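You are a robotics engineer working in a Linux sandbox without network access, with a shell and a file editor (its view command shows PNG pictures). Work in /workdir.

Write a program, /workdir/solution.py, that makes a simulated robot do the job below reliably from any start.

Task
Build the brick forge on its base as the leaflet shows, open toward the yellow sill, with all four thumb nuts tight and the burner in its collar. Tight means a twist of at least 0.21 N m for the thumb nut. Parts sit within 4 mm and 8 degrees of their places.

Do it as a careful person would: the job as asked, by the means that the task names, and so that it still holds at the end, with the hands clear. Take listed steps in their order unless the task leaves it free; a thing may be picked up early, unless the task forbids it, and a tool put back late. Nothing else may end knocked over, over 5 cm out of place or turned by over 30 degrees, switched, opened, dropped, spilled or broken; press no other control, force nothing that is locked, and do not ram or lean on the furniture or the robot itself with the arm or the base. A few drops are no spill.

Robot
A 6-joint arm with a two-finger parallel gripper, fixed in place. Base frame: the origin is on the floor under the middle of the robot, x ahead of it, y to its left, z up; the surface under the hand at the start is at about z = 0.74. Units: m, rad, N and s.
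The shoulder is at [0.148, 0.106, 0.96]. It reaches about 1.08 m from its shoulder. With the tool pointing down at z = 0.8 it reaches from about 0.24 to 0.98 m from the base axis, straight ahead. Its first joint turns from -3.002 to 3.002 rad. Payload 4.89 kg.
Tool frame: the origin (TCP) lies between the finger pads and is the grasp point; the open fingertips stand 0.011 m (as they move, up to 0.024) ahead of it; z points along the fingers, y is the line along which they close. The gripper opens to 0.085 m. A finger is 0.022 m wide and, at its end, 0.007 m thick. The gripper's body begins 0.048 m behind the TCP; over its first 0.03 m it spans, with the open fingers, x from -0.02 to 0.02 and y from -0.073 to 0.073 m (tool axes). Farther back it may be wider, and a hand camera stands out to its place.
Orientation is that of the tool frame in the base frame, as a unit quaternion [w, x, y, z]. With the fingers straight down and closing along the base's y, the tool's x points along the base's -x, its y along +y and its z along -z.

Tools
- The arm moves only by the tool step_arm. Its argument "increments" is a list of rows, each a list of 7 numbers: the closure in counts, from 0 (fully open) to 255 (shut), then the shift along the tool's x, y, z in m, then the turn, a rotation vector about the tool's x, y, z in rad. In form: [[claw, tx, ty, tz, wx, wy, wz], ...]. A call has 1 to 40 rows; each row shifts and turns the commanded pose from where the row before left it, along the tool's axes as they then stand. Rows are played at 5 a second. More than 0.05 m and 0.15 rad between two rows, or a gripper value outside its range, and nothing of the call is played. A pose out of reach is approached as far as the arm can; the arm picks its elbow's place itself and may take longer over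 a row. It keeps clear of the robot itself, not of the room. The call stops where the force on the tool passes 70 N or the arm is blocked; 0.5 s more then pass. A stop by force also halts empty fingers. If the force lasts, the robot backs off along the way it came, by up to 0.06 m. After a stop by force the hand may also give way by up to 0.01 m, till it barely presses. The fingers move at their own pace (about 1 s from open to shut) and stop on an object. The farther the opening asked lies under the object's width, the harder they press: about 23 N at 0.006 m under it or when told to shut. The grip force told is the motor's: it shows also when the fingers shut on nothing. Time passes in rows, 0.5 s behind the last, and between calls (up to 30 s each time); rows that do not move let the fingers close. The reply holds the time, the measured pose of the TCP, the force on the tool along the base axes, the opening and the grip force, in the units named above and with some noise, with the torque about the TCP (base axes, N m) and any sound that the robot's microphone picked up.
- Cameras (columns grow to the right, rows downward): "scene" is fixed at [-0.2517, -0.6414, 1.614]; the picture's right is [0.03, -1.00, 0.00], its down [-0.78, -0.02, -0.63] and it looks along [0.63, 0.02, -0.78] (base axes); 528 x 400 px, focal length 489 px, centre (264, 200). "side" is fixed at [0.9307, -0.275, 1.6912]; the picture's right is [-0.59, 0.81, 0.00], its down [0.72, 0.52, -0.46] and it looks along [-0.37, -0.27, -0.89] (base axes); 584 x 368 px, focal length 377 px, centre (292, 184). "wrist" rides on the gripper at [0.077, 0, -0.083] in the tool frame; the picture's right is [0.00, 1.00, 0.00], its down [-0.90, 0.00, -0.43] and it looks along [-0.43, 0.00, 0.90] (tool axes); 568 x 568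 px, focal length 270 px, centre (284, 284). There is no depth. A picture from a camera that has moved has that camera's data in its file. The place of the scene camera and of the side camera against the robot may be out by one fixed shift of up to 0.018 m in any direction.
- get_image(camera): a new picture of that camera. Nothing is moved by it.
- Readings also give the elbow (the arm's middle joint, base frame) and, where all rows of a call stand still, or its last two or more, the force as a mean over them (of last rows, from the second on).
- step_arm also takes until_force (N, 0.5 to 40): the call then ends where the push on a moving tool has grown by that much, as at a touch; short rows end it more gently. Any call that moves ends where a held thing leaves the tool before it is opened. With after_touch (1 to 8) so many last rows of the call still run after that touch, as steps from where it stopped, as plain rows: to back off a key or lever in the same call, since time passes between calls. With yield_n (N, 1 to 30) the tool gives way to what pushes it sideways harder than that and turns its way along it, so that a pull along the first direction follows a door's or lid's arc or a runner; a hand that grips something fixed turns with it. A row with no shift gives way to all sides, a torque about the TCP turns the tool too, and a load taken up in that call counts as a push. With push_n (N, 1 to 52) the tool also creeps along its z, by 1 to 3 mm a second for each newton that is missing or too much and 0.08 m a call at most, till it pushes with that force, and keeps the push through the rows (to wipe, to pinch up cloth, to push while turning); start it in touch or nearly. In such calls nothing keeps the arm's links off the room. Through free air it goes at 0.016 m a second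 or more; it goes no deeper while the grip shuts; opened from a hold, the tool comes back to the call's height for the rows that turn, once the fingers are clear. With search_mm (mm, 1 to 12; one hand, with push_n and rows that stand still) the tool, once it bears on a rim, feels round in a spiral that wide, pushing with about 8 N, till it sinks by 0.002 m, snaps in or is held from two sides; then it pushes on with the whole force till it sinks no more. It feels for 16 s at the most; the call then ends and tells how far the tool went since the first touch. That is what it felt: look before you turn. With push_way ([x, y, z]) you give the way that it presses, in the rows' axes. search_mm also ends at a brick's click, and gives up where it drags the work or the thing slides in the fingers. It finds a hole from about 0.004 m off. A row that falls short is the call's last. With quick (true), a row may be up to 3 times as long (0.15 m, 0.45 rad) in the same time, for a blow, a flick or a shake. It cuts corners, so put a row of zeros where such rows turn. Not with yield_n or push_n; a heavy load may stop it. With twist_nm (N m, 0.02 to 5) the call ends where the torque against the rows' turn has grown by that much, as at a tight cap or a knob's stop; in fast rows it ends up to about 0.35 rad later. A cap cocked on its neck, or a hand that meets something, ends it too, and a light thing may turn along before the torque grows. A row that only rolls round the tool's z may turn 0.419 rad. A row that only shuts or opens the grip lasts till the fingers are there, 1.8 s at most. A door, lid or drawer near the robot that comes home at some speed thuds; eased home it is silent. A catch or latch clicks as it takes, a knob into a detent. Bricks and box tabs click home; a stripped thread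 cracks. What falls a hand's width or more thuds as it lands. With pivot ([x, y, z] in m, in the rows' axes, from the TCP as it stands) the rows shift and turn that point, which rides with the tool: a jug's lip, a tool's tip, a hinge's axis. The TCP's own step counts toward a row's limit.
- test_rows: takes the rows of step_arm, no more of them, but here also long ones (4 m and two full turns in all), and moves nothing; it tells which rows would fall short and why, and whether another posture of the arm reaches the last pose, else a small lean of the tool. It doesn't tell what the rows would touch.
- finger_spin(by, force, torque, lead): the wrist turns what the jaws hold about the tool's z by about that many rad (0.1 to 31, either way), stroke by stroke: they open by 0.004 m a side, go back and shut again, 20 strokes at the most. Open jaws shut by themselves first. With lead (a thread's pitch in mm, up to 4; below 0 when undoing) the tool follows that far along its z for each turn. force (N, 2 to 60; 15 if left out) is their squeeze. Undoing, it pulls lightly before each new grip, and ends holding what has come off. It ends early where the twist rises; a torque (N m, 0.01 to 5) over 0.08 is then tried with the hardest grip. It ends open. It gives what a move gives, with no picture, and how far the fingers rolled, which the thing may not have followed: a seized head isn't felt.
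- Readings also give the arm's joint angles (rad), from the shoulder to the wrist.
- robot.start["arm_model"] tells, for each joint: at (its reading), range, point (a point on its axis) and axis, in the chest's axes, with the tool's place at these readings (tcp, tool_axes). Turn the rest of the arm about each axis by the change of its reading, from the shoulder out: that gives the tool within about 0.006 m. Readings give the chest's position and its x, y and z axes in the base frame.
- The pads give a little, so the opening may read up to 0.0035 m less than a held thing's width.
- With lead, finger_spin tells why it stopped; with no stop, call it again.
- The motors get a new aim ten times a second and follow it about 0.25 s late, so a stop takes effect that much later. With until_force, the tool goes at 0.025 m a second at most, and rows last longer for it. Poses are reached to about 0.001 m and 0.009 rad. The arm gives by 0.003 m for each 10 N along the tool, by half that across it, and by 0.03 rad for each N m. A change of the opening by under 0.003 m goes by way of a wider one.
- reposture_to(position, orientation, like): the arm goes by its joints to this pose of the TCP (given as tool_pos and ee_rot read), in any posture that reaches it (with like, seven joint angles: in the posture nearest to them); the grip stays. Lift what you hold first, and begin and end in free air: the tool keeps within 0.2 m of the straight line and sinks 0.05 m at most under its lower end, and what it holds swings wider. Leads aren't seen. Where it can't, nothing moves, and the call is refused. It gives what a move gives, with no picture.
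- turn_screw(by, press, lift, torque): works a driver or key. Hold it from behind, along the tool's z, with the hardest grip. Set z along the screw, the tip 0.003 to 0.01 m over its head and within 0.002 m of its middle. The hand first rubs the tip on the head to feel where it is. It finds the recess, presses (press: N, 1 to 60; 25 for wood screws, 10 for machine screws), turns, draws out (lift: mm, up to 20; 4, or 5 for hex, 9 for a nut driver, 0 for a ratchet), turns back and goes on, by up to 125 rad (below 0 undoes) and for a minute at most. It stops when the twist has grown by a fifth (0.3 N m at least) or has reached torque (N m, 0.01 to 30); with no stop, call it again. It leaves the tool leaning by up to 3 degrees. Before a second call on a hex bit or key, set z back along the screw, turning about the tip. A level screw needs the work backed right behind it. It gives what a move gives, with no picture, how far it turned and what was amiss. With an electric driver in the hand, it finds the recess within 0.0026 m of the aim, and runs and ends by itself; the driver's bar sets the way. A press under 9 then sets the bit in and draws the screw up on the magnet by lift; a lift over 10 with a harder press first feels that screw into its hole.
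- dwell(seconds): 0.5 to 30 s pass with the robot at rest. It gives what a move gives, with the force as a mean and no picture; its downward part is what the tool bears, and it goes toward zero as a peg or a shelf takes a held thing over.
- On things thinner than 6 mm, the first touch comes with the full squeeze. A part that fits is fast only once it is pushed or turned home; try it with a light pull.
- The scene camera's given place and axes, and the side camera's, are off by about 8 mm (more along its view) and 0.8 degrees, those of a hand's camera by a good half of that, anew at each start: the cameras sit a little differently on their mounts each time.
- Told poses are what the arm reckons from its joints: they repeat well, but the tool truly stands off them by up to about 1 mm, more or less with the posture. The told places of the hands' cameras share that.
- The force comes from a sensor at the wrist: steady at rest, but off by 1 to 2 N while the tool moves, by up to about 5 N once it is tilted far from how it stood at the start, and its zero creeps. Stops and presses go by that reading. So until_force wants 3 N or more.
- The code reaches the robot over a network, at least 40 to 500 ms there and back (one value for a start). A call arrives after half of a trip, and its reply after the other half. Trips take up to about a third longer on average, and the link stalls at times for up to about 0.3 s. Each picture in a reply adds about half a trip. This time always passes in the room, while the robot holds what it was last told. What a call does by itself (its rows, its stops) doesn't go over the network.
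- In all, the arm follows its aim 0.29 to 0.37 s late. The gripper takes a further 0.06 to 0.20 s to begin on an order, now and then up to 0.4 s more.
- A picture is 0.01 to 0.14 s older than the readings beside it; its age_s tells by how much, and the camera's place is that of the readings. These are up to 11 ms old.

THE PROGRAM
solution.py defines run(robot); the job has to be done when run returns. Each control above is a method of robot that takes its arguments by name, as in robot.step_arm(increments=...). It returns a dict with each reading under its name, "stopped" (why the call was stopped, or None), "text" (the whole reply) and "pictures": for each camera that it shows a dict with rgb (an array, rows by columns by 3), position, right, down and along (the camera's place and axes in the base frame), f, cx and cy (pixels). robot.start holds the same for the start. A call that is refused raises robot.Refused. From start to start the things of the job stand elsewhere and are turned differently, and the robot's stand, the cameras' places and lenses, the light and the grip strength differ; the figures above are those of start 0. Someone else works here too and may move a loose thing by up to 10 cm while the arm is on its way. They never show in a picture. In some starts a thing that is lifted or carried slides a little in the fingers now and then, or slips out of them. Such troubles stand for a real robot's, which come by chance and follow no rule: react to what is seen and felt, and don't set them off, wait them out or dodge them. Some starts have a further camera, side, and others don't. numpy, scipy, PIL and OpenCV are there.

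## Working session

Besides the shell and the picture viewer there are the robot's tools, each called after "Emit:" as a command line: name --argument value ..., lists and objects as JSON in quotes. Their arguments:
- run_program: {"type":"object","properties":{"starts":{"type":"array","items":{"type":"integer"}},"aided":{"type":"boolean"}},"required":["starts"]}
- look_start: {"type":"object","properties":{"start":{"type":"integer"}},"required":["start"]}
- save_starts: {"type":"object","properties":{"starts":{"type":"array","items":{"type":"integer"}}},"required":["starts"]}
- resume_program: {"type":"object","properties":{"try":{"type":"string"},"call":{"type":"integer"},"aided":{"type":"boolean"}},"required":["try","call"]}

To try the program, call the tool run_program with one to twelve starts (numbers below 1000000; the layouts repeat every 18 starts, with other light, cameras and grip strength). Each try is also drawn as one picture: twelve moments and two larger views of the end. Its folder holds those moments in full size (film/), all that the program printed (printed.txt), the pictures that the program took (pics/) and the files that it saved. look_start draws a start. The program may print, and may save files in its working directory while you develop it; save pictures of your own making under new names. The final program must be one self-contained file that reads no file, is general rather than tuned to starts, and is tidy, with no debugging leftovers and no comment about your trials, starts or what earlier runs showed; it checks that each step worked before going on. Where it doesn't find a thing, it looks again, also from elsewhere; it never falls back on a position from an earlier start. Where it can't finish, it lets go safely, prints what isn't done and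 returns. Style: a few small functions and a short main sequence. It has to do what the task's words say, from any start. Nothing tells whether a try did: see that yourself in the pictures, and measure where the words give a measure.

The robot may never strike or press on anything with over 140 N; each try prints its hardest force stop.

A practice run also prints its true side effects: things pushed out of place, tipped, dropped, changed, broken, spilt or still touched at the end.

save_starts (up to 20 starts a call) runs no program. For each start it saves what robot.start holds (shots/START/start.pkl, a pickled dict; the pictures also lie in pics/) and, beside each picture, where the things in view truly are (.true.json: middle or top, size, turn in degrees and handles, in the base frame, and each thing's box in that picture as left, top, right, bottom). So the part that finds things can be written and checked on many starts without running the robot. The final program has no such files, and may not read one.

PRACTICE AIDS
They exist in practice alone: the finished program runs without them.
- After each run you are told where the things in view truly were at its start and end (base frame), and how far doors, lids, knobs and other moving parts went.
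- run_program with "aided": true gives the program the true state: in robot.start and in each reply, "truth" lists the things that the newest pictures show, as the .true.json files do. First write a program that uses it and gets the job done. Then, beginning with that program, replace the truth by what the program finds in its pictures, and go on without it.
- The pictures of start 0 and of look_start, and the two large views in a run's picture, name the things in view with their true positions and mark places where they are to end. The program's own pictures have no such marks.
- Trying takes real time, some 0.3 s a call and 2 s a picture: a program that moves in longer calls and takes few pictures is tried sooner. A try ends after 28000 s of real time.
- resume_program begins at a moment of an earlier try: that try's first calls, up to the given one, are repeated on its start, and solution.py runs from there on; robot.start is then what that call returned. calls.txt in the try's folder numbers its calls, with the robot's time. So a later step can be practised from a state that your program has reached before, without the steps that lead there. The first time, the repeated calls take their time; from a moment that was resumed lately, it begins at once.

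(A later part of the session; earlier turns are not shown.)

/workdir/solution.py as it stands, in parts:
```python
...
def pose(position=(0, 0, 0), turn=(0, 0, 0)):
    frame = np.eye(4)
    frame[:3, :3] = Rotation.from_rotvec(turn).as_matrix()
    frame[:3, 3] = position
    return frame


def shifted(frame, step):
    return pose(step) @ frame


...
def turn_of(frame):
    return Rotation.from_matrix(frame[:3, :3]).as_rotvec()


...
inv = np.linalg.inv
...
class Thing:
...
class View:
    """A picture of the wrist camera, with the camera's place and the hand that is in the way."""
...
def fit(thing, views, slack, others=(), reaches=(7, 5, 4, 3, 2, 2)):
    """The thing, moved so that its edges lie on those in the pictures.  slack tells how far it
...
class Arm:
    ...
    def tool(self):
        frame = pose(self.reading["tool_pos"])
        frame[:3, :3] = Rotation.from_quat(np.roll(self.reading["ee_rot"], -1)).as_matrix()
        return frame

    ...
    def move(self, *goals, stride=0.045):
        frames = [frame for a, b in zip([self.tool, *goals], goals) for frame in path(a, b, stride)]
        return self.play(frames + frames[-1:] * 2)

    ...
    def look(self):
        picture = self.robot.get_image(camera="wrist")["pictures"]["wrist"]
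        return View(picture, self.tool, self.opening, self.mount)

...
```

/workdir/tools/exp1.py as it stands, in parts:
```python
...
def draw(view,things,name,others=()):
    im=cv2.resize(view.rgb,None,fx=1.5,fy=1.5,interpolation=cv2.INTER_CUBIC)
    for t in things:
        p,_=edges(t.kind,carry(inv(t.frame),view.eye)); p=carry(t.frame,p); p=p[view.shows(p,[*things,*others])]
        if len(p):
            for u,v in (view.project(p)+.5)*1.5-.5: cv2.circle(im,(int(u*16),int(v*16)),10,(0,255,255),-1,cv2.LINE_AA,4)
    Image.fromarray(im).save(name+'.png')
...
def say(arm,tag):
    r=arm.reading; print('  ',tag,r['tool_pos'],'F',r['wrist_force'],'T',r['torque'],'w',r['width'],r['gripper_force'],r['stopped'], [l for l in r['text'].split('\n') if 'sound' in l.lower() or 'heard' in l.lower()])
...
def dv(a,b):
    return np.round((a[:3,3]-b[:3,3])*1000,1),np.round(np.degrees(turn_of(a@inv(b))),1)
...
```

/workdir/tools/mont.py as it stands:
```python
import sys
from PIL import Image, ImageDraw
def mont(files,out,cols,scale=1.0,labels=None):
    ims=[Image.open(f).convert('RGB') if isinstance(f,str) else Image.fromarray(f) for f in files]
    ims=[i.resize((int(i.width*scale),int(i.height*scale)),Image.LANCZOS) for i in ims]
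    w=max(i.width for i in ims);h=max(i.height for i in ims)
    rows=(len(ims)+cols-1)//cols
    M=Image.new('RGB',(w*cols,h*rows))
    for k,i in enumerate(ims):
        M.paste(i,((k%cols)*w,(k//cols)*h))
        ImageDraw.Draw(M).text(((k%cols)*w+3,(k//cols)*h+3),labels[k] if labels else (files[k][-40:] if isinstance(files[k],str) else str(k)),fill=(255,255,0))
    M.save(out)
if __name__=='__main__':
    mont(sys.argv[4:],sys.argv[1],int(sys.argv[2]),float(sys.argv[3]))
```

```bash
cd /workdir && cut -c1-210 runs/009_start8/printed.txt | sed -e 's/array(//g; s/)//g; s/  */ /g' | head -125
```

```text
['base', 'long', 'short', 'short', 'medium', 'medium', 'plain', 'long', 'short', 'short', 'roof', 'burner', 'nut', 'nut', 'nut', 'nut']
[-0.001 -0.0056 -0.0105] [ 0.0068 -0.0057 0.0041]
0 long 7.313942923317614 0.052 0.052
 pick fit ([-0.2, -0.5, 0.5], [-0. , 0.2, 0.1] 0.91
 pick fit ([-0., 0., -0.], [-0. , -0.1, -0. ] 0.91
 down [0.7179, 0.314, 0.787] F [-0.7, 0.0, 0.4] T [-0.01, -0.13, 0.02] w 0.0525 0.1 None []
 shut [0.7179, 0.3139, 0.7875] F [-0.4, 0.1, 1.2] T [-0.06, 0.03, 0.01] w 0.036 25.3 None []
 hover [0.7001, -0.0103, 0.9374] F [0.0, -0.2, -0.8] T [0.07, -0.01, -0.02] w 0.036 25.2 None []
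 held ([-0. , 0.1, 1. ], [ 0. , -0.2, -0.1] 0.98 base ([ 0.2, 0.1, -0.7], [-0.1, 0.1, 0.1] 0.95
 held ([-0. , 0.1, 0.1], [ 0. , 0.1, -0. ] 0.99 base ([-0.1, 0.1, 0. ], [-0. , 0.1, 0.1] 0.97
 held ([0. , 0.1, 0.1], [0., 0., 0.] 0.98 base ([ 0.2, -0.2, -0.1], [-0. , 0.1, 0. ] 0.96
 in False [0.7008, -0.009, 0.9088] F [0.4, -0.3, 0.8] T [0.0, 0.01, -0.02] w 0.036 24.5 stopped in row 10: the force on the tool changed by as much as was asked; the commanded pose now lies on the row's line,
 seat False [0.7003, -0.0085, 0.864] F [-0.5, -0.6, -1.0] T [0.11, -0.1, -0.02] w 0.036 24.1 stopped in row 32: the force on the tool changed by as much as was asked; the commanded pose now lies on the row's 
 ([-0.3, 0.6, 60.5], [-0.1, 0.1, -0.1]
 open [0.7003, -0.0085, 0.864] F [0.1, -0.6, 0.3] T [0.15, -0.02, -0.02] w 0.0525 0.1 None []
 after: base ([0. , 0.1, 0.5], [-0. , 0.1, 0.1] 0.83 part ([-0. , 0.5, 1.1], [-0.5, -0.3, -0.1] 0.98
1 short 4.600152719824882 0.052 0.052
 pick fit ([ 0.4, -0.3, -0.7], [ 0.2, -0.2, -0.1] 0.83
 pick fit ([ 0.2, 0. , -0.2], [-0.1, -0.1, 0.1] 0.85
 down [0.4963, -0.1709, 0.7803] F [0.5, -0.3, 0.4] T [0.06, 0.06, 0.01] w 0.0525 0.1 None []
 shut [0.4963, -0.1709, 0.7805] F [0.4, 0.2, 0.8] T [0.01, 0.05, 0.0] w 0.036 24.8 None []
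 hover [0.6294, 0.0776, 0.9338] F [0.6, -0.4, -0.3] T [0.05, 0.05, 0.0] w 0.036 25.3 None []
 held ([ 0.3, -0.3, 0.4], [-0. , 0.3, -0. ] 0.78 base ([-0.4, -0.3, -0.6], [ 0.1, -0. , -0.2] 0.89
 held ([-0.2, 0.3, 0.2], [-0., -0., 0.] 0.8 base ([ 0. , 0.4, -0.1], [ 0.1, -0. , -0. ] 0.89
 held ([ 0.1, -0.2, 0.1], [-0. , 0.1, -0. ] 0.77 base ([-0.1, -0.1, -0.1], [ 0.1, -0. , 0. ] 0.87
 in True [0.6301, 0.0774, 0.8033] F [0.3, 0.0, -0.1] T [0.02, 0.03, 0.01] w 0.036 24.7 None []
 seat False [0.6297, 0.077, 0.7989] F [0.0, 0.2, 1.0] T [-0.02, -0.11, 0.0] w 0.036 24.7 stopped in row 6: the force on the tool changed by as much as was asked; the commanded pose now lies on the row's line,
 ([ 0.4, -0.6, -0.4], [ 0.1, -0.1, 0.3]
 open [0.6298, 0.0771, 0.7989] F [0.0, -0.1, 0.3] T [0.04, -0.01, 0.0] w 0.0525 0.1 None []
 after: base ([ 0.1, -0.2, 0.1], [-0. , -0.1, 0. ] 0.85 part ([-0.3, -0.3, -0.9], [0.5, 0.3, 0.3] 0.99
2 short 4.71387225336937 0.052 0.052
 pick fit ([ 0.4, -0.5, 0.1], [ 0.2, -0.4, 0.4] 0.94
 pick fit ([0.2, 0.2, 0.2], [ 0.2, -0.2, 0.1] 0.89
 down [0.5571, -0.5, 0.7739] F [0.3, -0.1, 1.1] T [0.03, 0.05, 0.0] w 0.0519 0.0 None []
 shut [0.5571, -0.5, 0.7741] F [0.7, 0.4, 1.1] T [-0.05, 0.08, -0.01] w 0.036 25.0 None []
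 hover [0.6304, -0.0874, 0.9353] F [0.9, -0.3, -0.7] T [0.08, 0.1, 0.01] w 0.036 24.6 None []
 held ([ 0.6, -0.3, 0.1], [-0.1, -0.1, 0.2] 0.86 base ([ 0.1, -0.2, -0.3], [-0.1, -0.1, -0.1] 0.94
 held ([0. , 0.2, 0.2], [-0.1, -0. , 0.1] 0.86 base ([-0.1, 0.2, -0.1], [0. , 0. , 0.1] 0.92
 held ([-0.1, -0. , -0. ], [-0.1, 0. , 0.1] 0.86 base ([ 0.1, 0. , -0.1], [ 0., 0., -0.] 0.92
 in True [0.6297, -0.0862, 0.8028] F [0.4, -0.1, 0.3] T [0.02, 0.04, -0.01] w 0.036 24.7 None []
 seat False [0.6297, -0.0862, 0.7982] F [0.0, -0.2, 0.2] T [-0.01, -0.02, -0.03] w 0.036 24.8 stopped in row 6: the force on the tool changed by as much as was asked; the commanded pose now lies on the row's 
 ([-0.2, 0.4, 0.2], [ 0.2, 0.2, -0.1]
 open [0.6297, -0.0862, 0.7982] F [-0.1, 0.3, 0.1] T [-0.02, -0.05, -0.01] w 0.0525 0.1 None []
 after: base ([ 0. , 0.2, -0.1], [-0., -0., 0.] 0.89 part ([-0.5, 0.5, 0.7], [-0.2, 0.2, 0.1] 0.98
3 medium 0.7565681837692452 0.052 0.052
 pick fit ([ 0.4, -0.1, -0. ], [-0. , 0.2, 0.2] 0.88
 pick fit ([-0.2, -0.2, -0.4], [-0.1, 0.1, -0. ] 0.95
 down [0.7524, 0.1782, 0.7777] F [0.8, -0.4, 0.3] T [0.09, 0.09, 0.01] w 0.0525 0.1 None []
 shut [0.7523, 0.1785, 0.7778] F [-0.2, 0.2, 0.6] T [0.0, -0.06, -0.03] w 0.036 25.0 None []
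 hover [0.6486, 0.0766, 0.9303] F [0.1, 0.1, -0.4] T [0.01, -0.01, 0.0] w 0.036 24.8 None []
 held ([-1.1, -0.2, 0.6], [ 0.1, 0.2, -0. ] 0.95 base ([-0.1, -0.1, 0.3], [0. , 0.1, 0. ] 0.88
 held ([ 0. , 0. , -0.3], [ 0.1, 0. , -0. ] 0.97 base ([-0. , 0.1, -0.1], [-0., 0., -0.] 0.88
 held ([0.1, 0.2, 0.1], [ 0.1, -0.1, -0. ] 0.95 base ([ 0. , -0. , 0.2], [0., 0., 0.] 0.85
 in True [0.6473, 0.0778, 0.8296] F [-0.4, 0.4, -0.1] T [-0.01, -0.08, -0.02] w 0.036 25.1 None []
 seat False [0.6468, 0.0771, 0.8249] F [-0.1, 0.4, 0.8] T [-0.01, -0.03, 0.02] w 0.036 25.1 stopped in row 6: the force on the tool changed by as much as was asked; the commanded pose now lies on the row's li
 ([ 0.1, -0.1, -0.8], [ 0.3, -0.1, -0.3]
 open [0.6469, 0.0771, 0.8249] F [0.2, 0.4, 0.9] T [-0.04, 0.01, -0.01] w 0.0525 0.1 None []
 after: base ([0.1, 0. , 1.3], [ 0.1, -0. , 0. ] 0.82 part ([-0.1, 0. , -0.6], [-0.3, -0.1, -0.4] 0.91
4 medium 0.8551697143112826 0.052 0.052
 pick fit ([ 0.1, -0.4, 0. ], [-0. , 0.1, 0.1] 0.83
 pick fit ([ 0. , 0. , -0.2], [-0.2, 0.2, 0. ] 0.94
 down [0.753, 0.2458, 0.7786] F [0.3, 0.1, 1.3] T [-0.01, 0.02, 0.03] w 0.0525 0.1 None []
 shut [0.7527, 0.2458, 0.7782] F [0.2, 0.5, 0.4] T [-0.05, -0.01, 0.01] w 0.036 25.1 None []
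 hover [0.6493, -0.0877, 0.9285] F [0.1, 0.0, -0.2] T [0.01, 0.0, -0.02] w 0.036 24.9 None []
 held ([-0.2, -0. , 0.6], [ 0.1, -0.1, -0. ] 0.9 base ([-0.1, -0.2, -1.7], [-0., -0., -0.] 0.86
 held ([-0.1, -0.3, 0.1], [ 0.1, -0. , -0. ] 0.92 base ([ 0.1, 0. , -0.2], [ 0., 0., -0.] 0.86
 held ([-0.2, -0. , -0. ], [ 0.1, 0. , -0. ] 0.92 base ([-0.2, -0.1, -0.1], [-0., -0., -0.] 0.82
 in True [0.6471, -0.0861, 0.8311] F [-0.1, -0.1, 0.0] T [0.04, -0.04, -0.02] w 0.036 24.9 None []
 seat False [0.647, -0.0865, 0.8253] F [0.5, -0.2, 1.1] T [0.05, 0.09, 0.0] w 0.036 24.8 stopped in row 6: the force on the tool changed by as much as was asked; the commanded pose now lies on the row's line,
 ([-0.2, 0.2, 0.2], [ 0. , 0.1, -0. ]
 open [0.647, -0.0865, 0.8253] F [0.5, -0.5, 0.7] T [0.08, 0.06, -0.01] w 0.0525 0.0 None []
 after: base ([0.1, 0.1, 0.2], [-0., -0., -0.] 0.82 part ([-0.6, 0.4, 1.3], [ 0.1, 0.1, -0. ] 0.9
5 plain 3.301357716786686 0.052 0.052
 pick fit ([ 0.4, 0.7, -1.3], [ 0.3, -0. , 0.1] 1.0
 pick fit ([ 0.1, 0.2, -0.6], [ 0.3, 0.1, -0. ] 0.9
 down [0.789, -0.0505, 0.7683] F [0.1, 0.1, 0.9] T [0.05, -0.04, -0.01] w 0.0525 0.1 None []
 shut [0.7889, -0.0506, 0.7684] F [0.1, -0.2, 0.5] T [0.1, 0.01, -0.01] w 0.036 24.8 None []
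 hover [0.7007, -0.0061, 0.8738] F [0.5, -0.1, -0.1] T [0.02, 0.07, 0.03] w 0.036 24.7 None []
 held ([ 0.4, -0.7, -1.5], [-0.1, -2.3, 0.3] 0.97 base ([-0.2, 0.3, 0.1], [ 0.1, -0.1, 0.1] 0.91
 held ([ 0.1, 0.2, -0.1], [-0. , 0. , 0.1] 0.97 base ([0.4, 0.1, 0.4], [ 0. , -0.1, 0. ] 0.91
 held ([-0. , -0.2, -0. ], [-0. , 0. , 0.1] 0.97 base ([-0. , 0.2, 0.3], [ 0. , -0.1, 0.1] 0.89
 in False [0.7003, -0.0068, 0.8397] F [0.3, 0.7, 0.1] T [-0.07, 0.0, 0.0] w 0.036 24.7 stopped in row 12: the force on the tool changed by as much as was asked; the commanded pose now lies on the row's line, 
 seat False [0.7009, -0.0069, 0.8395] F [0.2, 0.7, 1.1] T [0.08, 0.01, 0.04] w 0.036 24.5 stopped in row 3: the force on the tool changed by as much as was asked; the commanded pose now lies on the row's line
 ([ 0.4, 0.3, 15.8], [ 0.3, 0. , -0.1]
 open [0.7009, -0.0069, 0.8396] F [0.3, -0.3, 0.2] T [0.04, 0.06, 0.03] w 0.0525 0.1 None []
 after: base ([-0. , -1.9, 0.1], [-0.2, -0. , -0.1] 0.81 part ([1.7, 1.2, 7.8], [-0.1, 0.2, -0.8] 0.72
6 long 1.1161115192963198 0.052 0.052
 pick fit ([ 0.1, 0.1, -0.6], [-0.1, 0.1, -0.1] 0.91
 pick fit ([-0.3, -0.1, -0.4], [-0.1, -0.2, 0. ] 0.92
 down [0.7491, 0.3851, 0.7789] F [-0.1, -0.4, 0.7] T [0.06, -0.02, -0.02] w 0.0525 0.1 None []
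 shut [0.7491, 0.3851, 0.7793] F [-0.4, -0.5, 2.5] T [-0.01, 0.08, 0.06] w 0.036 24.6 None []
 hover [0.7006, -0.0062, 0.9291] F [-0.2, 0.3, -0.6] T [-0.03, -0.05, 0.0] w 0.036 24.1 None []
 held ([-1. , -0.2, 5. ], [0. , 0.3, 0. ] 0.99 base ([ 0.2, 1.7, -0.4], [ 0.2, 0.2, -0.1] 0.95
 held ([ 0.2, -0. , 0. ], [ 0., 0., -0.] 1.0 base ([-0.5, 0.1, -0.5], [0.1, 0.1, 0.1] 0.95
 held ([-0.2, -0.2, -0. ], [ 0., -0., 0.] 1.0 base ([-0.1, 0.2, -0.3], [0. , 0. , 0.1] 0.94
 in False [0.7004, -0.0039, 0.8988] F [0.5, -1.0, 1.4] T [0.13, -0.04, 0.01] w 0.036 24.2 stopped in row 11: the force on the tool changed by as much as was asked; the commanded pose now lies on the row's lin
 seat False [0.7004, -0.0039, 0.8988] F [0.4, -0.3, 1.4] T [0.0, -0.01, 0.02] w 0.036 25.0 stopped in row 4: the force on the tool changed by as much as was asked; the commanded pose now lies on the row's lin
 ([ 0.3, -0.4, 37.6], [ 0. , -0.2, 0.2]
 open [0.7004, -0.0038, 0.8988] F [-0.2, -0.6, 0.5] T [0.11, -0.06, 0.0] w 0.0525 0.1 None []
 after: base ([ 0.1, -0.5, 0.2], [-0. , 0. , -0.2] 0.61 part ([-2. , 2.8, 17. ], [ 6.5, 0. , -1.1] 0.46
7 short 1.158384764881879 0.052 0.052
 pick fit ([-0.5, -0.8, -0.1], [-0.3, -0.1, -0.2] 0.89
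 pick fit ([ 0.2, -0.3, -0.4], [-0.3, -0.4, 0. ] 0.84
 down [0.4738, 0.3059, 0.7684] F [0.1, -0.6, 1.2] T [0.11, 0.0, -0.01] w 0.0525 0.0 None []
 shut [0.4737, 0.3059, 0.7685] F [0.4, 0.0, 1.5] T [0.05, 0.1, -0.01] w 0.036 24.8 None []
travel failed time: 299.4
tool_pos: [0.4842, 0.2906, 0.9498]
ee_rot: [-0.001, 0.729, 0.684, -0.002]
wrist_force: [1.0, -1.0, 0.8]
torque: [0.15, 0.07, -0.02]
width: 0.0
gripper_force: 18.9
joint angles: [0.339, 0.127, 0.0, 1.948, 2.072, 1.571, 1.972]
elbow: [0.1091, 0.024, 1.3821]
joints allow a turn about the tool's z of: [1.047, -4.887]
chest position: [0.0004, -0.0003, 0.9598]
chest axes: [[1.0, -0.0004, -0.0003], [0.0004, 1.0, 0.0004], [0.0003, -0.0004, 1.0]]
stopped in row 8: the held thing left the tool; the commanded pose is now the measured one
 hover [0.4842, 0.2906, 0.9498] F [1.0, -1.0, 0.8] T [0.15, 0.07, -0.02] w 0.0 18.9 stopped in row 8: the held thing left the tool; the commanded pose is now the measured one []
 held ([-11.2, 0.7, 0.2], [ -0. , -17.8, 0. ] 0.12 base ([ 0.3, -2.9, 0.4], [-0. , -0. , -0.3] 0.92
 held ([ 3.4, 2.8, -3. ], [0. , 3.9, 0.1] 0.24 base ([-0.4, 2.7, 1.4], [ 0. , -0. , 0.4] 0.83
 held ([ 6.7, 1.1, -4.8], [-0. , 6.6, 0. ] 0.37 base ([-0.1, 0.1, 0.3], [ 0. , -0. , 0.1] 0.82
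 in True [0.6286, 0.0721, 0.8558] F [0.0, -0.5, 0.2] T [0.08, -0.04, 0.0] w 0.0 18.9 None []
 seat False [0.6285, 0.0722, 0.8528] F [0.7, 0.1, 0.8] T [0.01, 0.02, 0.02] w 0.0 19.4 stopped in row 5: the force on the tool changed by as much as was asked; the commanded pose now lies on the row's line, a
 ([-0.3, 0. , 1.3], [-0.1, -0.1, 0. ]
```

View /workdir/runs/009_start8/film.png

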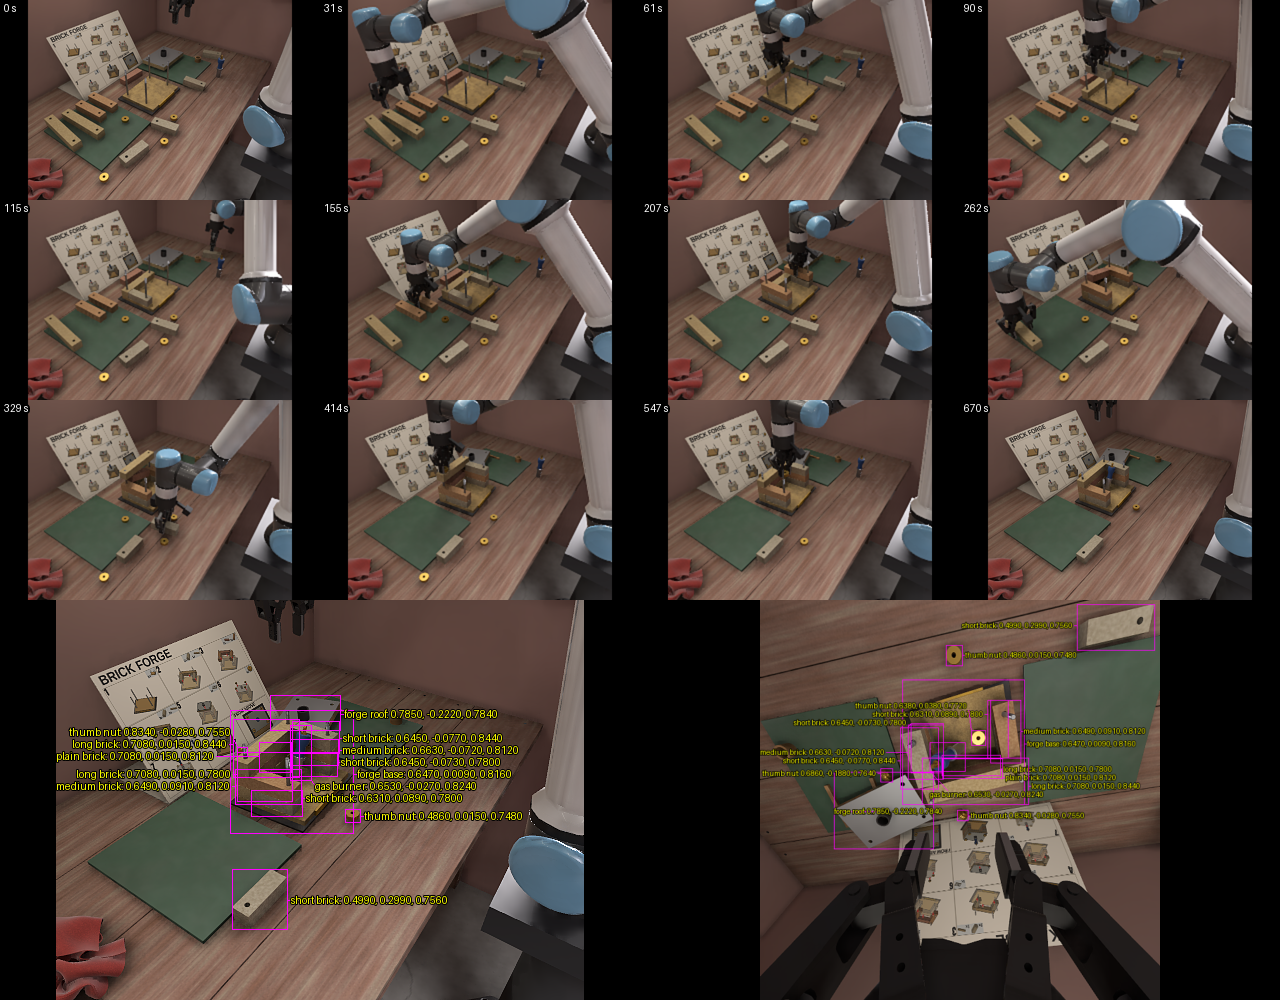

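```bash
cd /workdir && cut -c1-250 runs/009_start8/printed.txt | sed -e 's/array(//g; s/)//g; s/  */ /g' | sed -n 126,200p | grep -v -e '^chest' -e '^elbow' -e '^joint' -e '^ee_rot'; grep -o 'fingers rolled.*' runs/009_start8/printed.txt; ls runs/009_start8 | tr '\n' ' '
```

```text
 open [0.6284, 0.0723, 0.853] F [-0.1, -0.1, 0.2] T [0.04, -0.05, -0.02] w 0.0519 0.0 None []
 after: base ([0.1, 0.2, 0.1], [-0.1, -0. , 0. ] 0.75 part ([-1.5, 1.7, -0.6], [ 0. , -4.9, 0.3] 0.59
8 short 1.2728205554631438 0.052 0.052
 pick fit ([ 0. , -0.2, -0.3], [ 0. , -0.2, 0. ] 0.91
 pick fit ([-0.1, 0.2, -0.3], [-0.1, -0.3, 0. ] 0.95
 down [0.4595, 0.1408, 0.7688] F [-0.3, -0.3, 0.9] T [0.08, -0.07, 0.01] w 0.0525 0.0 None []
 shut [0.4594, 0.1406, 0.7689] F [-0.1, -0.5, 1.1] T [0.04, -0.04, 0.01] w 0.036 25.3 None []
 hover [0.6294, -0.0882, 0.9303] F [0.2, 0.0, -0.1] T [0.02, 0.0, 0.01] w 0.036 24.9 None []
 held ([-0.8, -0. , 0.2], [0.1, 0.1, 0. ] 0.99 base ([ 0.4, -0.2, -1.7], [-0.1, -0. , -0.1] 0.74
 held ([-0.2, 0.4, 0.1], [ 0.1, -0.1, 0. ] 1.0 base ([-0.2, 0.6, -0.3], [-0. , -0. , 0.1] 0.72
 held ([-0. , 0. , 0.1], [ 0.1, 0. , -0. ] 0.99 base ([-0. , -0.1, -0. ], [-0., -0., 0.] 0.72
 in True [0.63, -0.0865, 0.8621] F [0.3, 0.2, 0.0] T [0.0, 0.01, 0.01] w 0.036 24.9 None []
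 seat False [0.6304, -0.086, 0.8595] F [-0.4, -0.2, -0.8] T [0.06, -0.02, 0.01] w 0.036 24.9 stopped in row 5: the force on the tool changed by as much as was asked; the commanded pose now lies on the row's line, as far along as the tool got []
 ([-0.2, -0.1, 2.3], [-0.2, -0.2, -0.1]
 open [0.6304, -0.0861, 0.8594] F [-0.3, 0.3, 0.4] T [-0.02, -0.07, 0.01] w 0.0525 0.0 None []
 after: base ([ 1.1, -0.6, 2.5], [-0.1, -0. , 0.1] 0.66 part ([0. , 0. , 0.4], [ 0.1, -0.4, -0.2] 0.75
9 roof 0.06944495123513307 0.048 0.048
 pick fit ([ 0.4, -0.3, -0. ], [ 0. , 0.1, -0.1] 0.84
 pick fit ([-0.2, 0.1, -0.2], [-0.1, 0.1, 0. ] 0.91
 down [0.754, -0.2897, 0.8078] F [-0.2, 0.1, 1.0] T [0.01, -0.07, 0.02] w 0.0481 0.1 None []
 shut [0.7544, -0.2897, 0.8071] F [0.0, 0.5, 1.0] T [0.04, -0.04, -0.01] w 0.0307 25.2 None []
travel failed time: 374.0
tool_pos: [0.6827, -0.0967, 0.9514]
wrist_force: [0.1, 2.0, 1.8]
torque: [-0.16, 0.01, -0.01]
width: 0.0
gripper_force: 18.8
heard: thud
stopped in row 11: the held thing left the tool; the commanded pose is now the measured one
 hover [0.6827, -0.0967, 0.9514] F [0.1, 2.0, 1.8] T [-0.16, 0.01, -0.01] w 0.0 18.8 stopped in row 11: the held thing left the tool; the commanded pose is now the measured one ['heard: thud']
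 held ([0.7, 0.7, 0.2], [-2. , -0.7, 0.5] 0.16 base ([ 1.6, 1.1, -0.7], [-0. , -0. , 0.4] 0.18
 held ([-2.9, 0. , -0.5], [ 1.3, 0.5, -1.1] 0.11 base ([ 2. , 0.3, -0.4], [ 0. , -0. , 2.3] 0.31
 held ([-1.7, 0.1, 2.3], [ 1. , -2.2, -0.2] 0.12 base ([-0.5, 0.7, -0.9], [ 0. , -0. , -0.2] 0.33
 in True [0.6492, -0.003, 0.916] F [-0.1, -0.4, 1.0] T [0.1, -0.04, 0.01] w 0.0 18.3 None []
 seat True [0.6501, -0.0028, 0.9071] F [0.4, -0.5, 1.1] T [0.09, 0.01, 0.0] w 0.0 18.7 None []
 ([ 0.4, 0. , -3.8], [-0.2, 0.3, 0.2]
 open [0.6501, -0.0028, 0.9071] F [0.4, -0.3, 1.4] T [0.08, 0.01, -0.01] w 0.0487 0.0 None []
 after: base ([ 0.2, 0.1, -0.8], [ 0. , -0. , 0.2] 0.3 part ([-0.7, 0.8, 4.8], [-0. , -1.6, 2.2] 0.17
10 nut 0.140395108370899 0.046 0.046
 pick fit ([ 0.8, -0.5, -0.9], [-0. , 0.1, -0. ] 0.73
 pick fit ([ 0.6, 0.5, -1.6], [-0. , 0.1, -0. ] 0.76
 down [0.6095, 0.2009, 0.7733] F [0.2, 0.5, 0.8] T [-0.04, 0.0, 0.01] w 0.0464 0.0 None []
 shut [0.6094, 0.2011, 0.7735] F [0.3, 0.4, 2.2] T [0.03, 0.04, 0.01] w 0.0293 24.9 None []
 hover [0.7005, 0.0813, 0.9266] F [0.5, 0.0, 0.7] T [0.01, 0.05, 0.0] w 0.0293 25.0 None []
 held ([-1.4, -0.2, 1.3], [-0.5, 0.5, 0. ] 0.96 base ([ 1.5, -0.4, -0.3], [ 0. , 0. , -0.1] 0.26
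 held ([-0.1, 0.1, 0.4], [-0.4, 0.4, -0. ] 0.94 base ([1.4, 1.4, 0.4], [ 0., -0., 3.] 0.61
 held ([-0.1, -0.2, 0.1], [-0.4, 0.3, -0. ] 0.88 base ([ 0.2, -0.1, -0.7], [-0. , -0. , 0.4] 0.7
 on rod [0.6959, 0.0855, 0.9167] F [-0.1, 0.1, 0.7] T [0.02, -0.05, 0.0] w 0.0293 24.8 stopped in row 9: the force on the tool changed by as much as was asked; the commanded pose now lies on the row's line, as far along as the tool got []
[0.6976 0.0854 0.8965 1. ]
time: 448.1 | tool_pos: [0.6926, 0.0926, 0.9132] | ee_rot: [0.001, -0.231, 0.973, 0.005] | wrist_force: [0.3, -0.1, 1.2] | mean force: [1.12, 1.04, 1.07] | torque: [0.03, -0.01, -0.04] | width: 0.0075 | gripper_force: 25.0 | joint angles: [-0.07, 0.4
time: 467.1 | tool_pos: [0.6995, 0.0962, 0.9164] | ee_rot: [-0.002, 0.311, 0.95, 0.005] | wrist_force: [0.7, -0.2, 1.5] | mean force: [-0.4, -0.05, 4.34] | torque: [0.02, 0.05, -0.02] | width: 0.0 | gripper_force: 20.2 | joint angles: [-0.063, 0.454,
 after: base ([ 1.7, -4.6, -0.5], [-0. , -0. , -0.9] 0.55 part ([ 0.1, -0.5, 0.6], [-0.3, -0.1, -0. ] 0.2
11 nut 0.1477236874700048 0.046 0.046
 pick fit ([ 1.2, -1.3, -0.7], [-0. , 0.2, 0. ] 0.51
 pick fit ([ 0.6, 0.3, -1. ], [-0. , 0.3, 0. ] 0.56
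 down [0.4617, 0.0728, 0.7639] F [0.7, 0.6, 1.1] T [-0.06, 0.08, -0.01] w 0.0464 0.1 None []
 shut [0.4616, 0.0727, 0.7648] F [0.6, 0.0, 3.7] T [-0.1, 0.1, 0.0] w 0.0304 24.8 None []
 hover [0.7165, -0.0827, 0.9257] F [0.3, 0.3, -0.2] T [-0.02, 0.02, 0.01] w 0.0304 24.9 None []
 held ([-2.9, -0.3, 3.9], [-0.2, 1.6, -0. ] 0.74 base ([ 0. , -0.1, 0.1], [-0., 0., -0.] 0.5
 held ([-0.6, 0.3, 0.4], [-0.1, 1.6, -0. ] 0.75 base ([-0.3, 0.3, -0.2], [-0. , -0. , 0.1] 0.71
 held ([ 0.1, -0.1, 0.1], [-0.2, 1.2, 0. ] 0.73 base ([-0.1, -0.2, -0.4], [ 0. , -0. , -0.1] 0.71
 on rod [0.7125, -0.082, 0.9159] F [0.0, 0.1, 1.4] T [-0.02, 0.02, 0.02] w 0.0304 24.6 stopped in row 9: the force on the tool changed by as much as was asked; the commanded pose now lies on the row's line, as far along as the tool got []
[ 0.716 -0.0828 0.8932 1. ]
time: 519.4 | tool_pos: [0.7117, -0.0771, 0.915] | ee_rot: [0.0, -0.091, 0.996, 0.005] | wrist_force: [0.5, 0.3, 0.6] | mean force: [0.59, -0.78, 0.72] | torque: [-0.04, 0.07, 0.0] | width: 0.0 | gripper_force: 19.1 | joint angles: [-0.326, 0.476, 0.
time: 522.2 | tool_pos: [0.7118, -0.0771, 0.915] | ee_rot: [0.0, -0.091, 0.996, 0.005] | wrist_force: [0.4, 0.4, 0.2] | mean force: [0.3, 0.32, 0.35] | torque: [-0.04, 0.04, -0.02] | width: 0.0 | gripper_force: 19.4 | joint angles: [-0.326, 0.476, 0.
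 after: base ([ 0.1, 2.3, -0. ], [-0. , -0. , -0.6] 0.57 part ([-1.4, -4.1, -0.2], [0.4, 0.1, 0. ] 0.23
12 nut 0.14743274959642783 0.046 0.046
 pick fit ([ 0.4, -0.3, -0.7], [-0.1, 0. , 0. ] 0.61
 pick fit ([ 0.2, 0.5, -1. ], [ 0. , -0.1, 0. ] 0.64
fingers rolled: 5.934 | strokes: 3 | stopped: the grip shut on nothing
fingers rolled: 1.798 | strokes: 2 | stopped: the grip shut on nothing
fingers rolled: 2.793 | strokes: 2 | stopped: the grip shut on nothing
fingers rolled: 0.0 | strokes: 0 | stopped: the jaws are shut, and hold nothing
fingers rolled: 2.618 | strokes: 2 | stopped: the grip shut on nothing
fingers rolled: 0.0 | strokes: 0 | stopped: the jaws are shut, and hold nothing
fingers rolled: 2.618 | strokes: 2 | stopped: the grip shut on nothing
fingers rolled: 0.0 | strokes: 0 | stopped: the jaws are shut, and hold nothing
calls.txt film film.png h0.png h1.png h10.png h11.png h12.png h13.png h14.png h2.png h3.png h4.png h5.png h6.png h7.png h8.png h9.png n10.png n10_0.png n10_1.png n11.png n11_0.png n11_1.png n12.png n12_0.png n12_1.png n13.png n13_0.png n13_1.png p0.png p1.png p10.png p11.png p12.png p13.png p14.png p2.png p3.png p4.png p5.png p6.png p7.png p8.png p9.png pics printed.txt solution.py 
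```

```bash
cd /workdir && python3 tools/mont.py v/a.png 3 0.7 runs/009_start8/{h0,h1,h5,h6,p9,h9}.png
```

```text
(no output)
```

View /workdir/v/a.png

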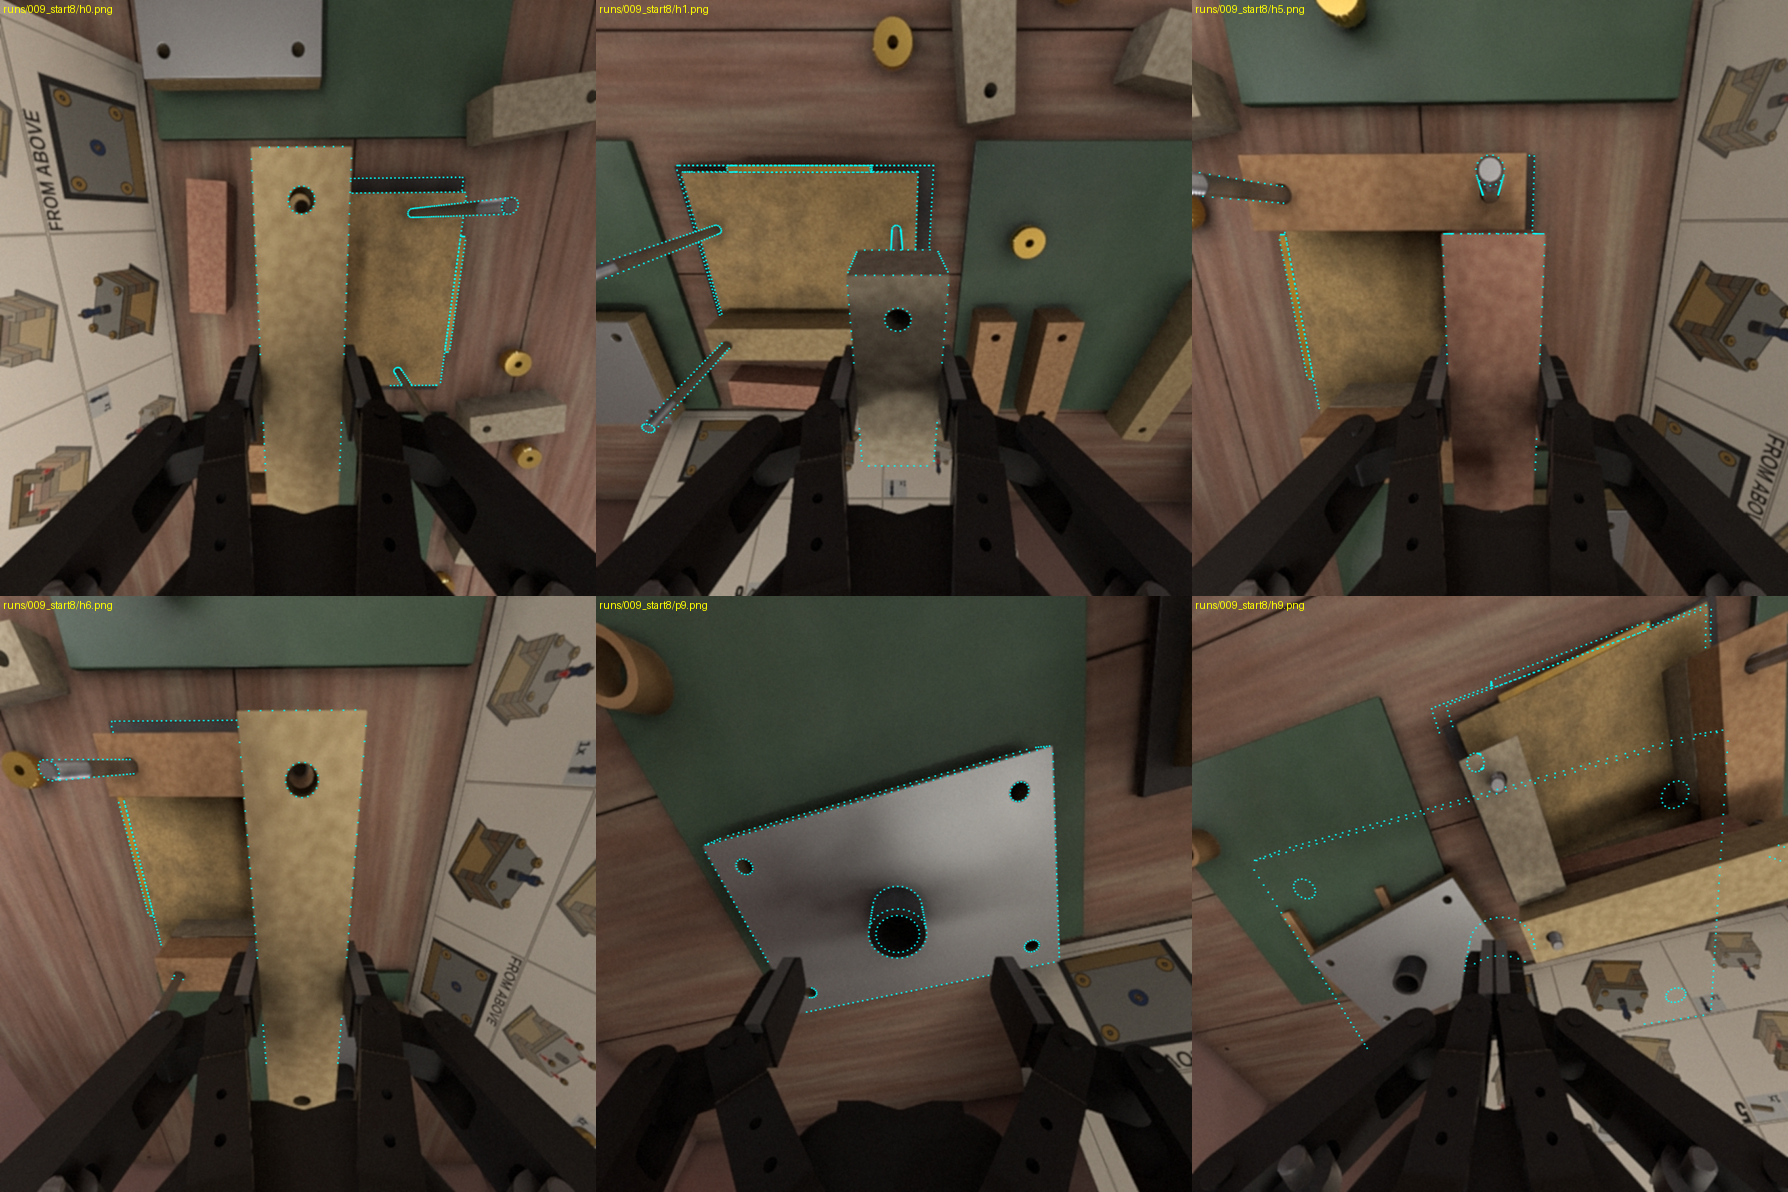

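```bash
cd /workdir && grep -n get_image runs/009_start8/calls.txt | sed -n 36,52p | cut -c1-100; ls runs/009_start8/pics | grep png | sed -n 1,200p | tr '\n' ' '; sed -n 100,125p runs/009_start8/calls.txt | cut -c1-160
```

```text
108:108 199.4 s get_image
114:114 212.3 s get_image
116:116 217.5 s get_image
118:118 219.4 s get_image
124:124 235.4 s get_image
126:126 237.5 s get_image
128:128 239.2 s get_image
134:134 248.8 s get_image
136:136 253.7 s get_image
138:138 255.6 s get_image
144:144 268.6 s get_image
146:146 270.8 s get_image
148:148 272.5 s get_image
154:154 281.8 s get_image
156:156 286.8 s get_image
158:158 288.6 s get_image
164:164 299.6 s get_image
000_scene.png 000_side.png 000_wrist.png 002_wrist.png 004_wrist.png 007_wrist.png 009_wrist.png 012_wrist.png 015_wrist.png 017_wrist.png 020_wrist.png 022_wrist.png 030_wrist.png 032_wrist.png 034_wrist.png 042_wrist.png 045_wrist.png 047_wrist.png 055_wrist.png 057_wrist.png 059_wrist.png 068_wrist.png 071_wrist.png 073_wrist.png 081_wrist.png 083_wrist.png 085_wrist.png 092_wrist.png 095_wrist.png 097_wrist.png 104_wrist.png 106_wrist.png 109_wrist.png 116_wrist.png 118_wrist.png 120_wrist.png 128_wrist.png 130_wrist.png 132_wrist.png 139_wrist.png 141_wrist.png 144_wrist.png 151_wrist.png 153_wrist.png 155_wrist.png 162_wrist.png 164_wrist.png 166_wrist.png 173_wrist.png 175_wrist.png 177_wrist.png 184_wrist.png 186_wrist.png 188_wrist.png 195_wrist.png 197_wrist.png 199_wrist.png 206_wrist.png 208_wrist.png 210_wrist.png 217_wrist.png 219_wrist.png 221_wrist.png 228_wrist.png 230_wrist.png 232_wrist.png 239_wrist.png 241_wrist.png 243_wrist.png 249_wrist.png 252_wrist.png 254_wrist.png 260_wrist.png 262_wrist.png 264_wrist.png 268_wrist.png 271_wrist.png 273_wrist.png 275_wrist.png 278_wrist.png 280_wrist.png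 286_wrist.png 288_wrist.png 290_wrist.png 293_wrist.png 296_wrist.png 298_wrist.png 300_wrist.png 302_wrist.png 304_wrist.png 310_wrist.png 313_wrist.png 315_wrist.png 318_wrist.png 320_wrist.png 323_wrist.png 325_wrist.png 327_wrist.png 329_wrist.png 335_wrist.png 337_wrist.png 339_wrist.png 342_wrist.png 345_wrist.png 347_wrist.png 349_wrist.png 351_wrist.png 353_wrist.png 359_wrist.png 361_wrist.png 363_wrist.png 370_wrist.png 100 186.9 s step_arm
101 189.7 s step_arm
102 191.6 s step_arm
103 195.4 s step_arm
104 195.6 s get_image
105 197.6 s step_arm
106 197.7 s get_image
107 199.2 s step_arm
108 199.4 s get_image
109 200.9 s step_arm
110 206.7 s step_arm
111 208.6 s step_arm
112 210.4 s step_arm
113 212.2 s step_arm
114 212.3 s get_image
115 217.4 s step_arm
116 217.5 s get_image
117 219.2 s step_arm
118 219.4 s get_image
119 221.9 s step_arm
120 223.3 s step_arm
121 226.1 s step_arm
122 228.0 s step_arm
123 235.2 s step_arm
124 235.4 s get_image
125 237.3 s step_arm
```

```bash
cd /workdir && python3 tools/mont.py v/a.png 3 1.0 runs/009_start8/pics/{144,151,173,217,219,221}_wrist.png
```

```text
(no output)
```

View /workdir/v/a.png

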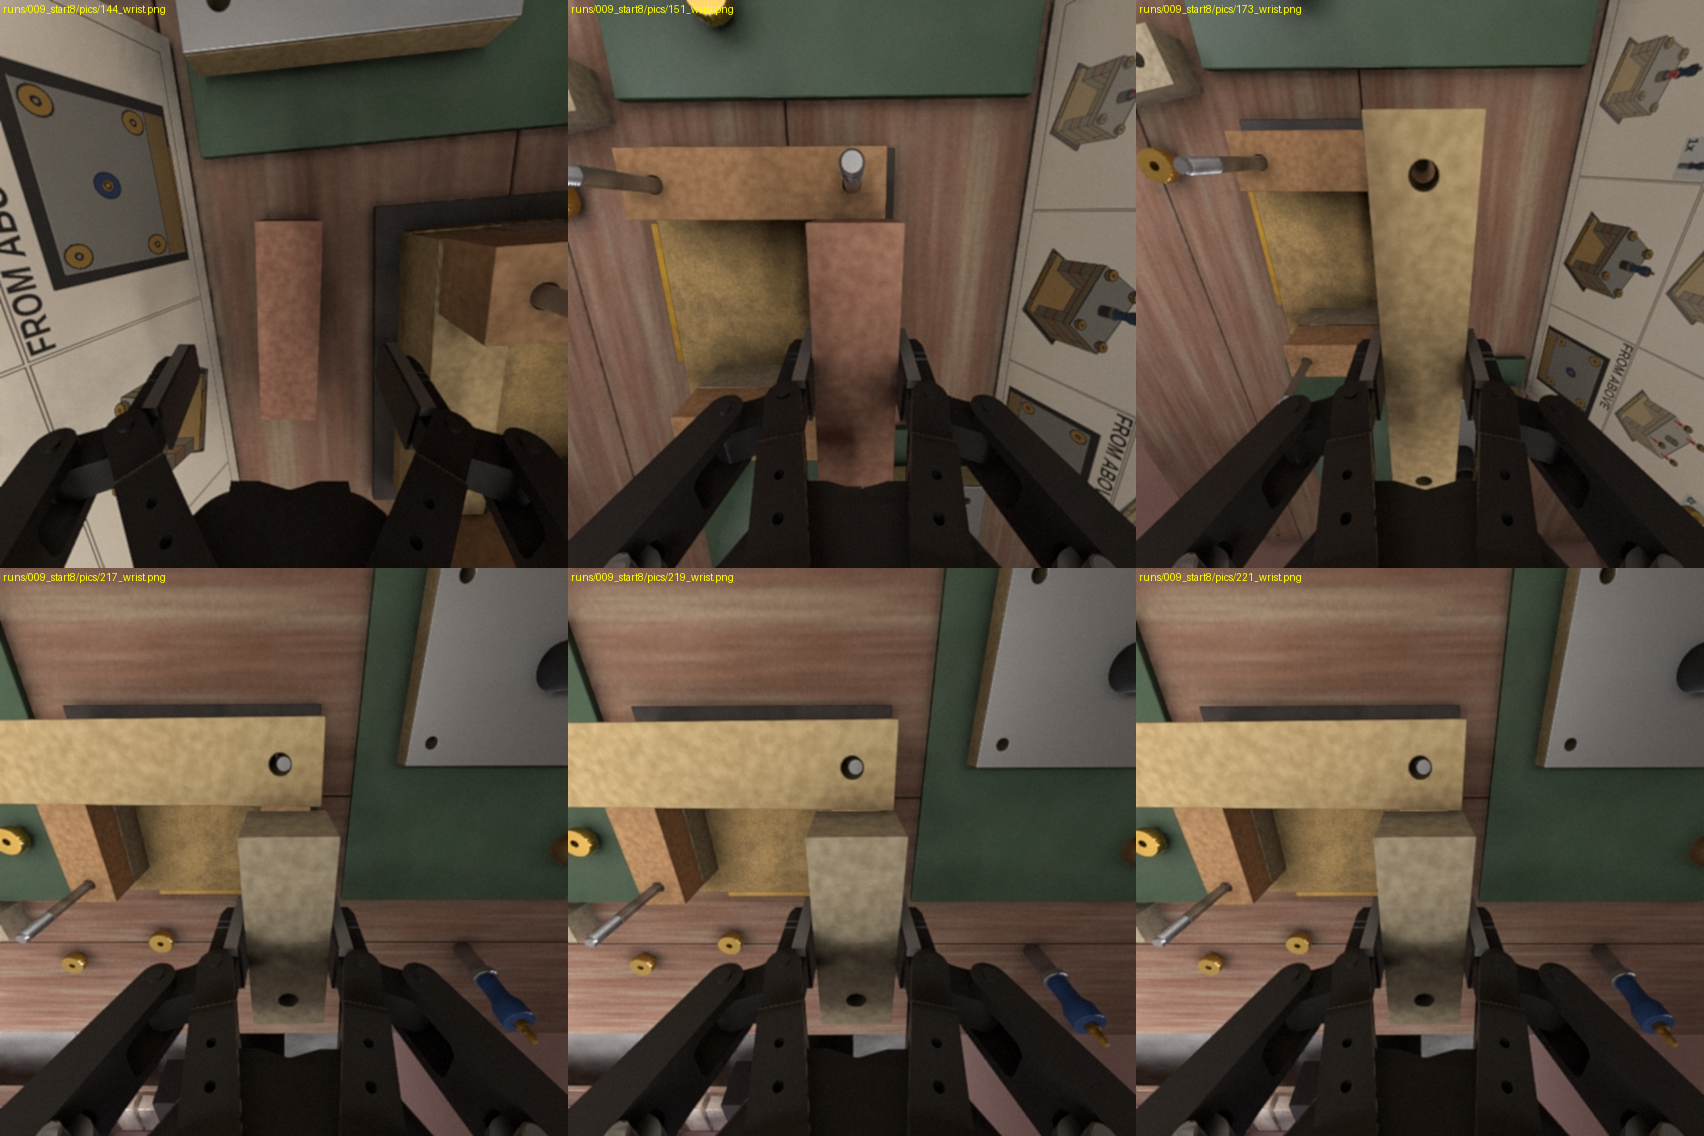

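```bash
cd /workdir && sed -n '1,/^def run/p' tools/exp1.py | head -n -1 > tools/expbase.py && cat > tools/exp2.py <<'EOF'
def run(robot):
    arm=Arm(robot); arm.claw=255; arm.mount=pose([-0.001,-0.0056,-0.0105],[0.0068,-0.0057,0.0041])
    base=Thing('base',pose((.648,-.0048,.764),-np.pi/2*Z))
    v=arm.look(); base=fit(base,[v],[.003,.003,.001,.002,.002,.03]); print(base.frame[:3,3],np.degrees(turn_of(base.frame)),base.support)
    goal=base.frame@pose((0,.052,.048)); held=Thing('plain',shifted(goal,.05*Z))
    T0=arm.tool; print(T0)
    for dz in [0,.01,.016,.019,.022,.025,.028,.031,.034,.04,.046]:
        arm.move(shifted(T0,-dz*Z),stride=.002); 
        if dz: held=Thing('plain',arm.tool@hold)
        r=robot.get_image(camera='wrist'); v=View(r['pictures']['wrist'],arm.tool,arm.opening,arm.mount)
        held=fit(held,[v],[.004,.001,.004,.004,.1,.004],reaches=(14,10,7,4,3,3)); hold=inv(arm.tool)@held.frame
        say(arm,dz); print('    held',dv(held.frame,goal),round(held.support,2),[(t['name'][:3],t['centre'],t['tilt']) for t in r['truth'] if t['name'][:3] in ('pla','med')])
        if dz==0:
            for x in (-.082,.082):
                m=Thing('medium',base.frame@pose((x,0,.048),np.pi/2*Z)); f=fit(m,[v],[.002,.002,.001,.01,.01,.02],[held,base]); print('med',dv(f.frame,m.frame),f.support)
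        draw(v,[held],f'd{int(dz*1000):02d}')
EOF
cat src/[a-e]_*.py tools/expbase.py tools/exp2.py > solution.py
```

```text
(no output)
```

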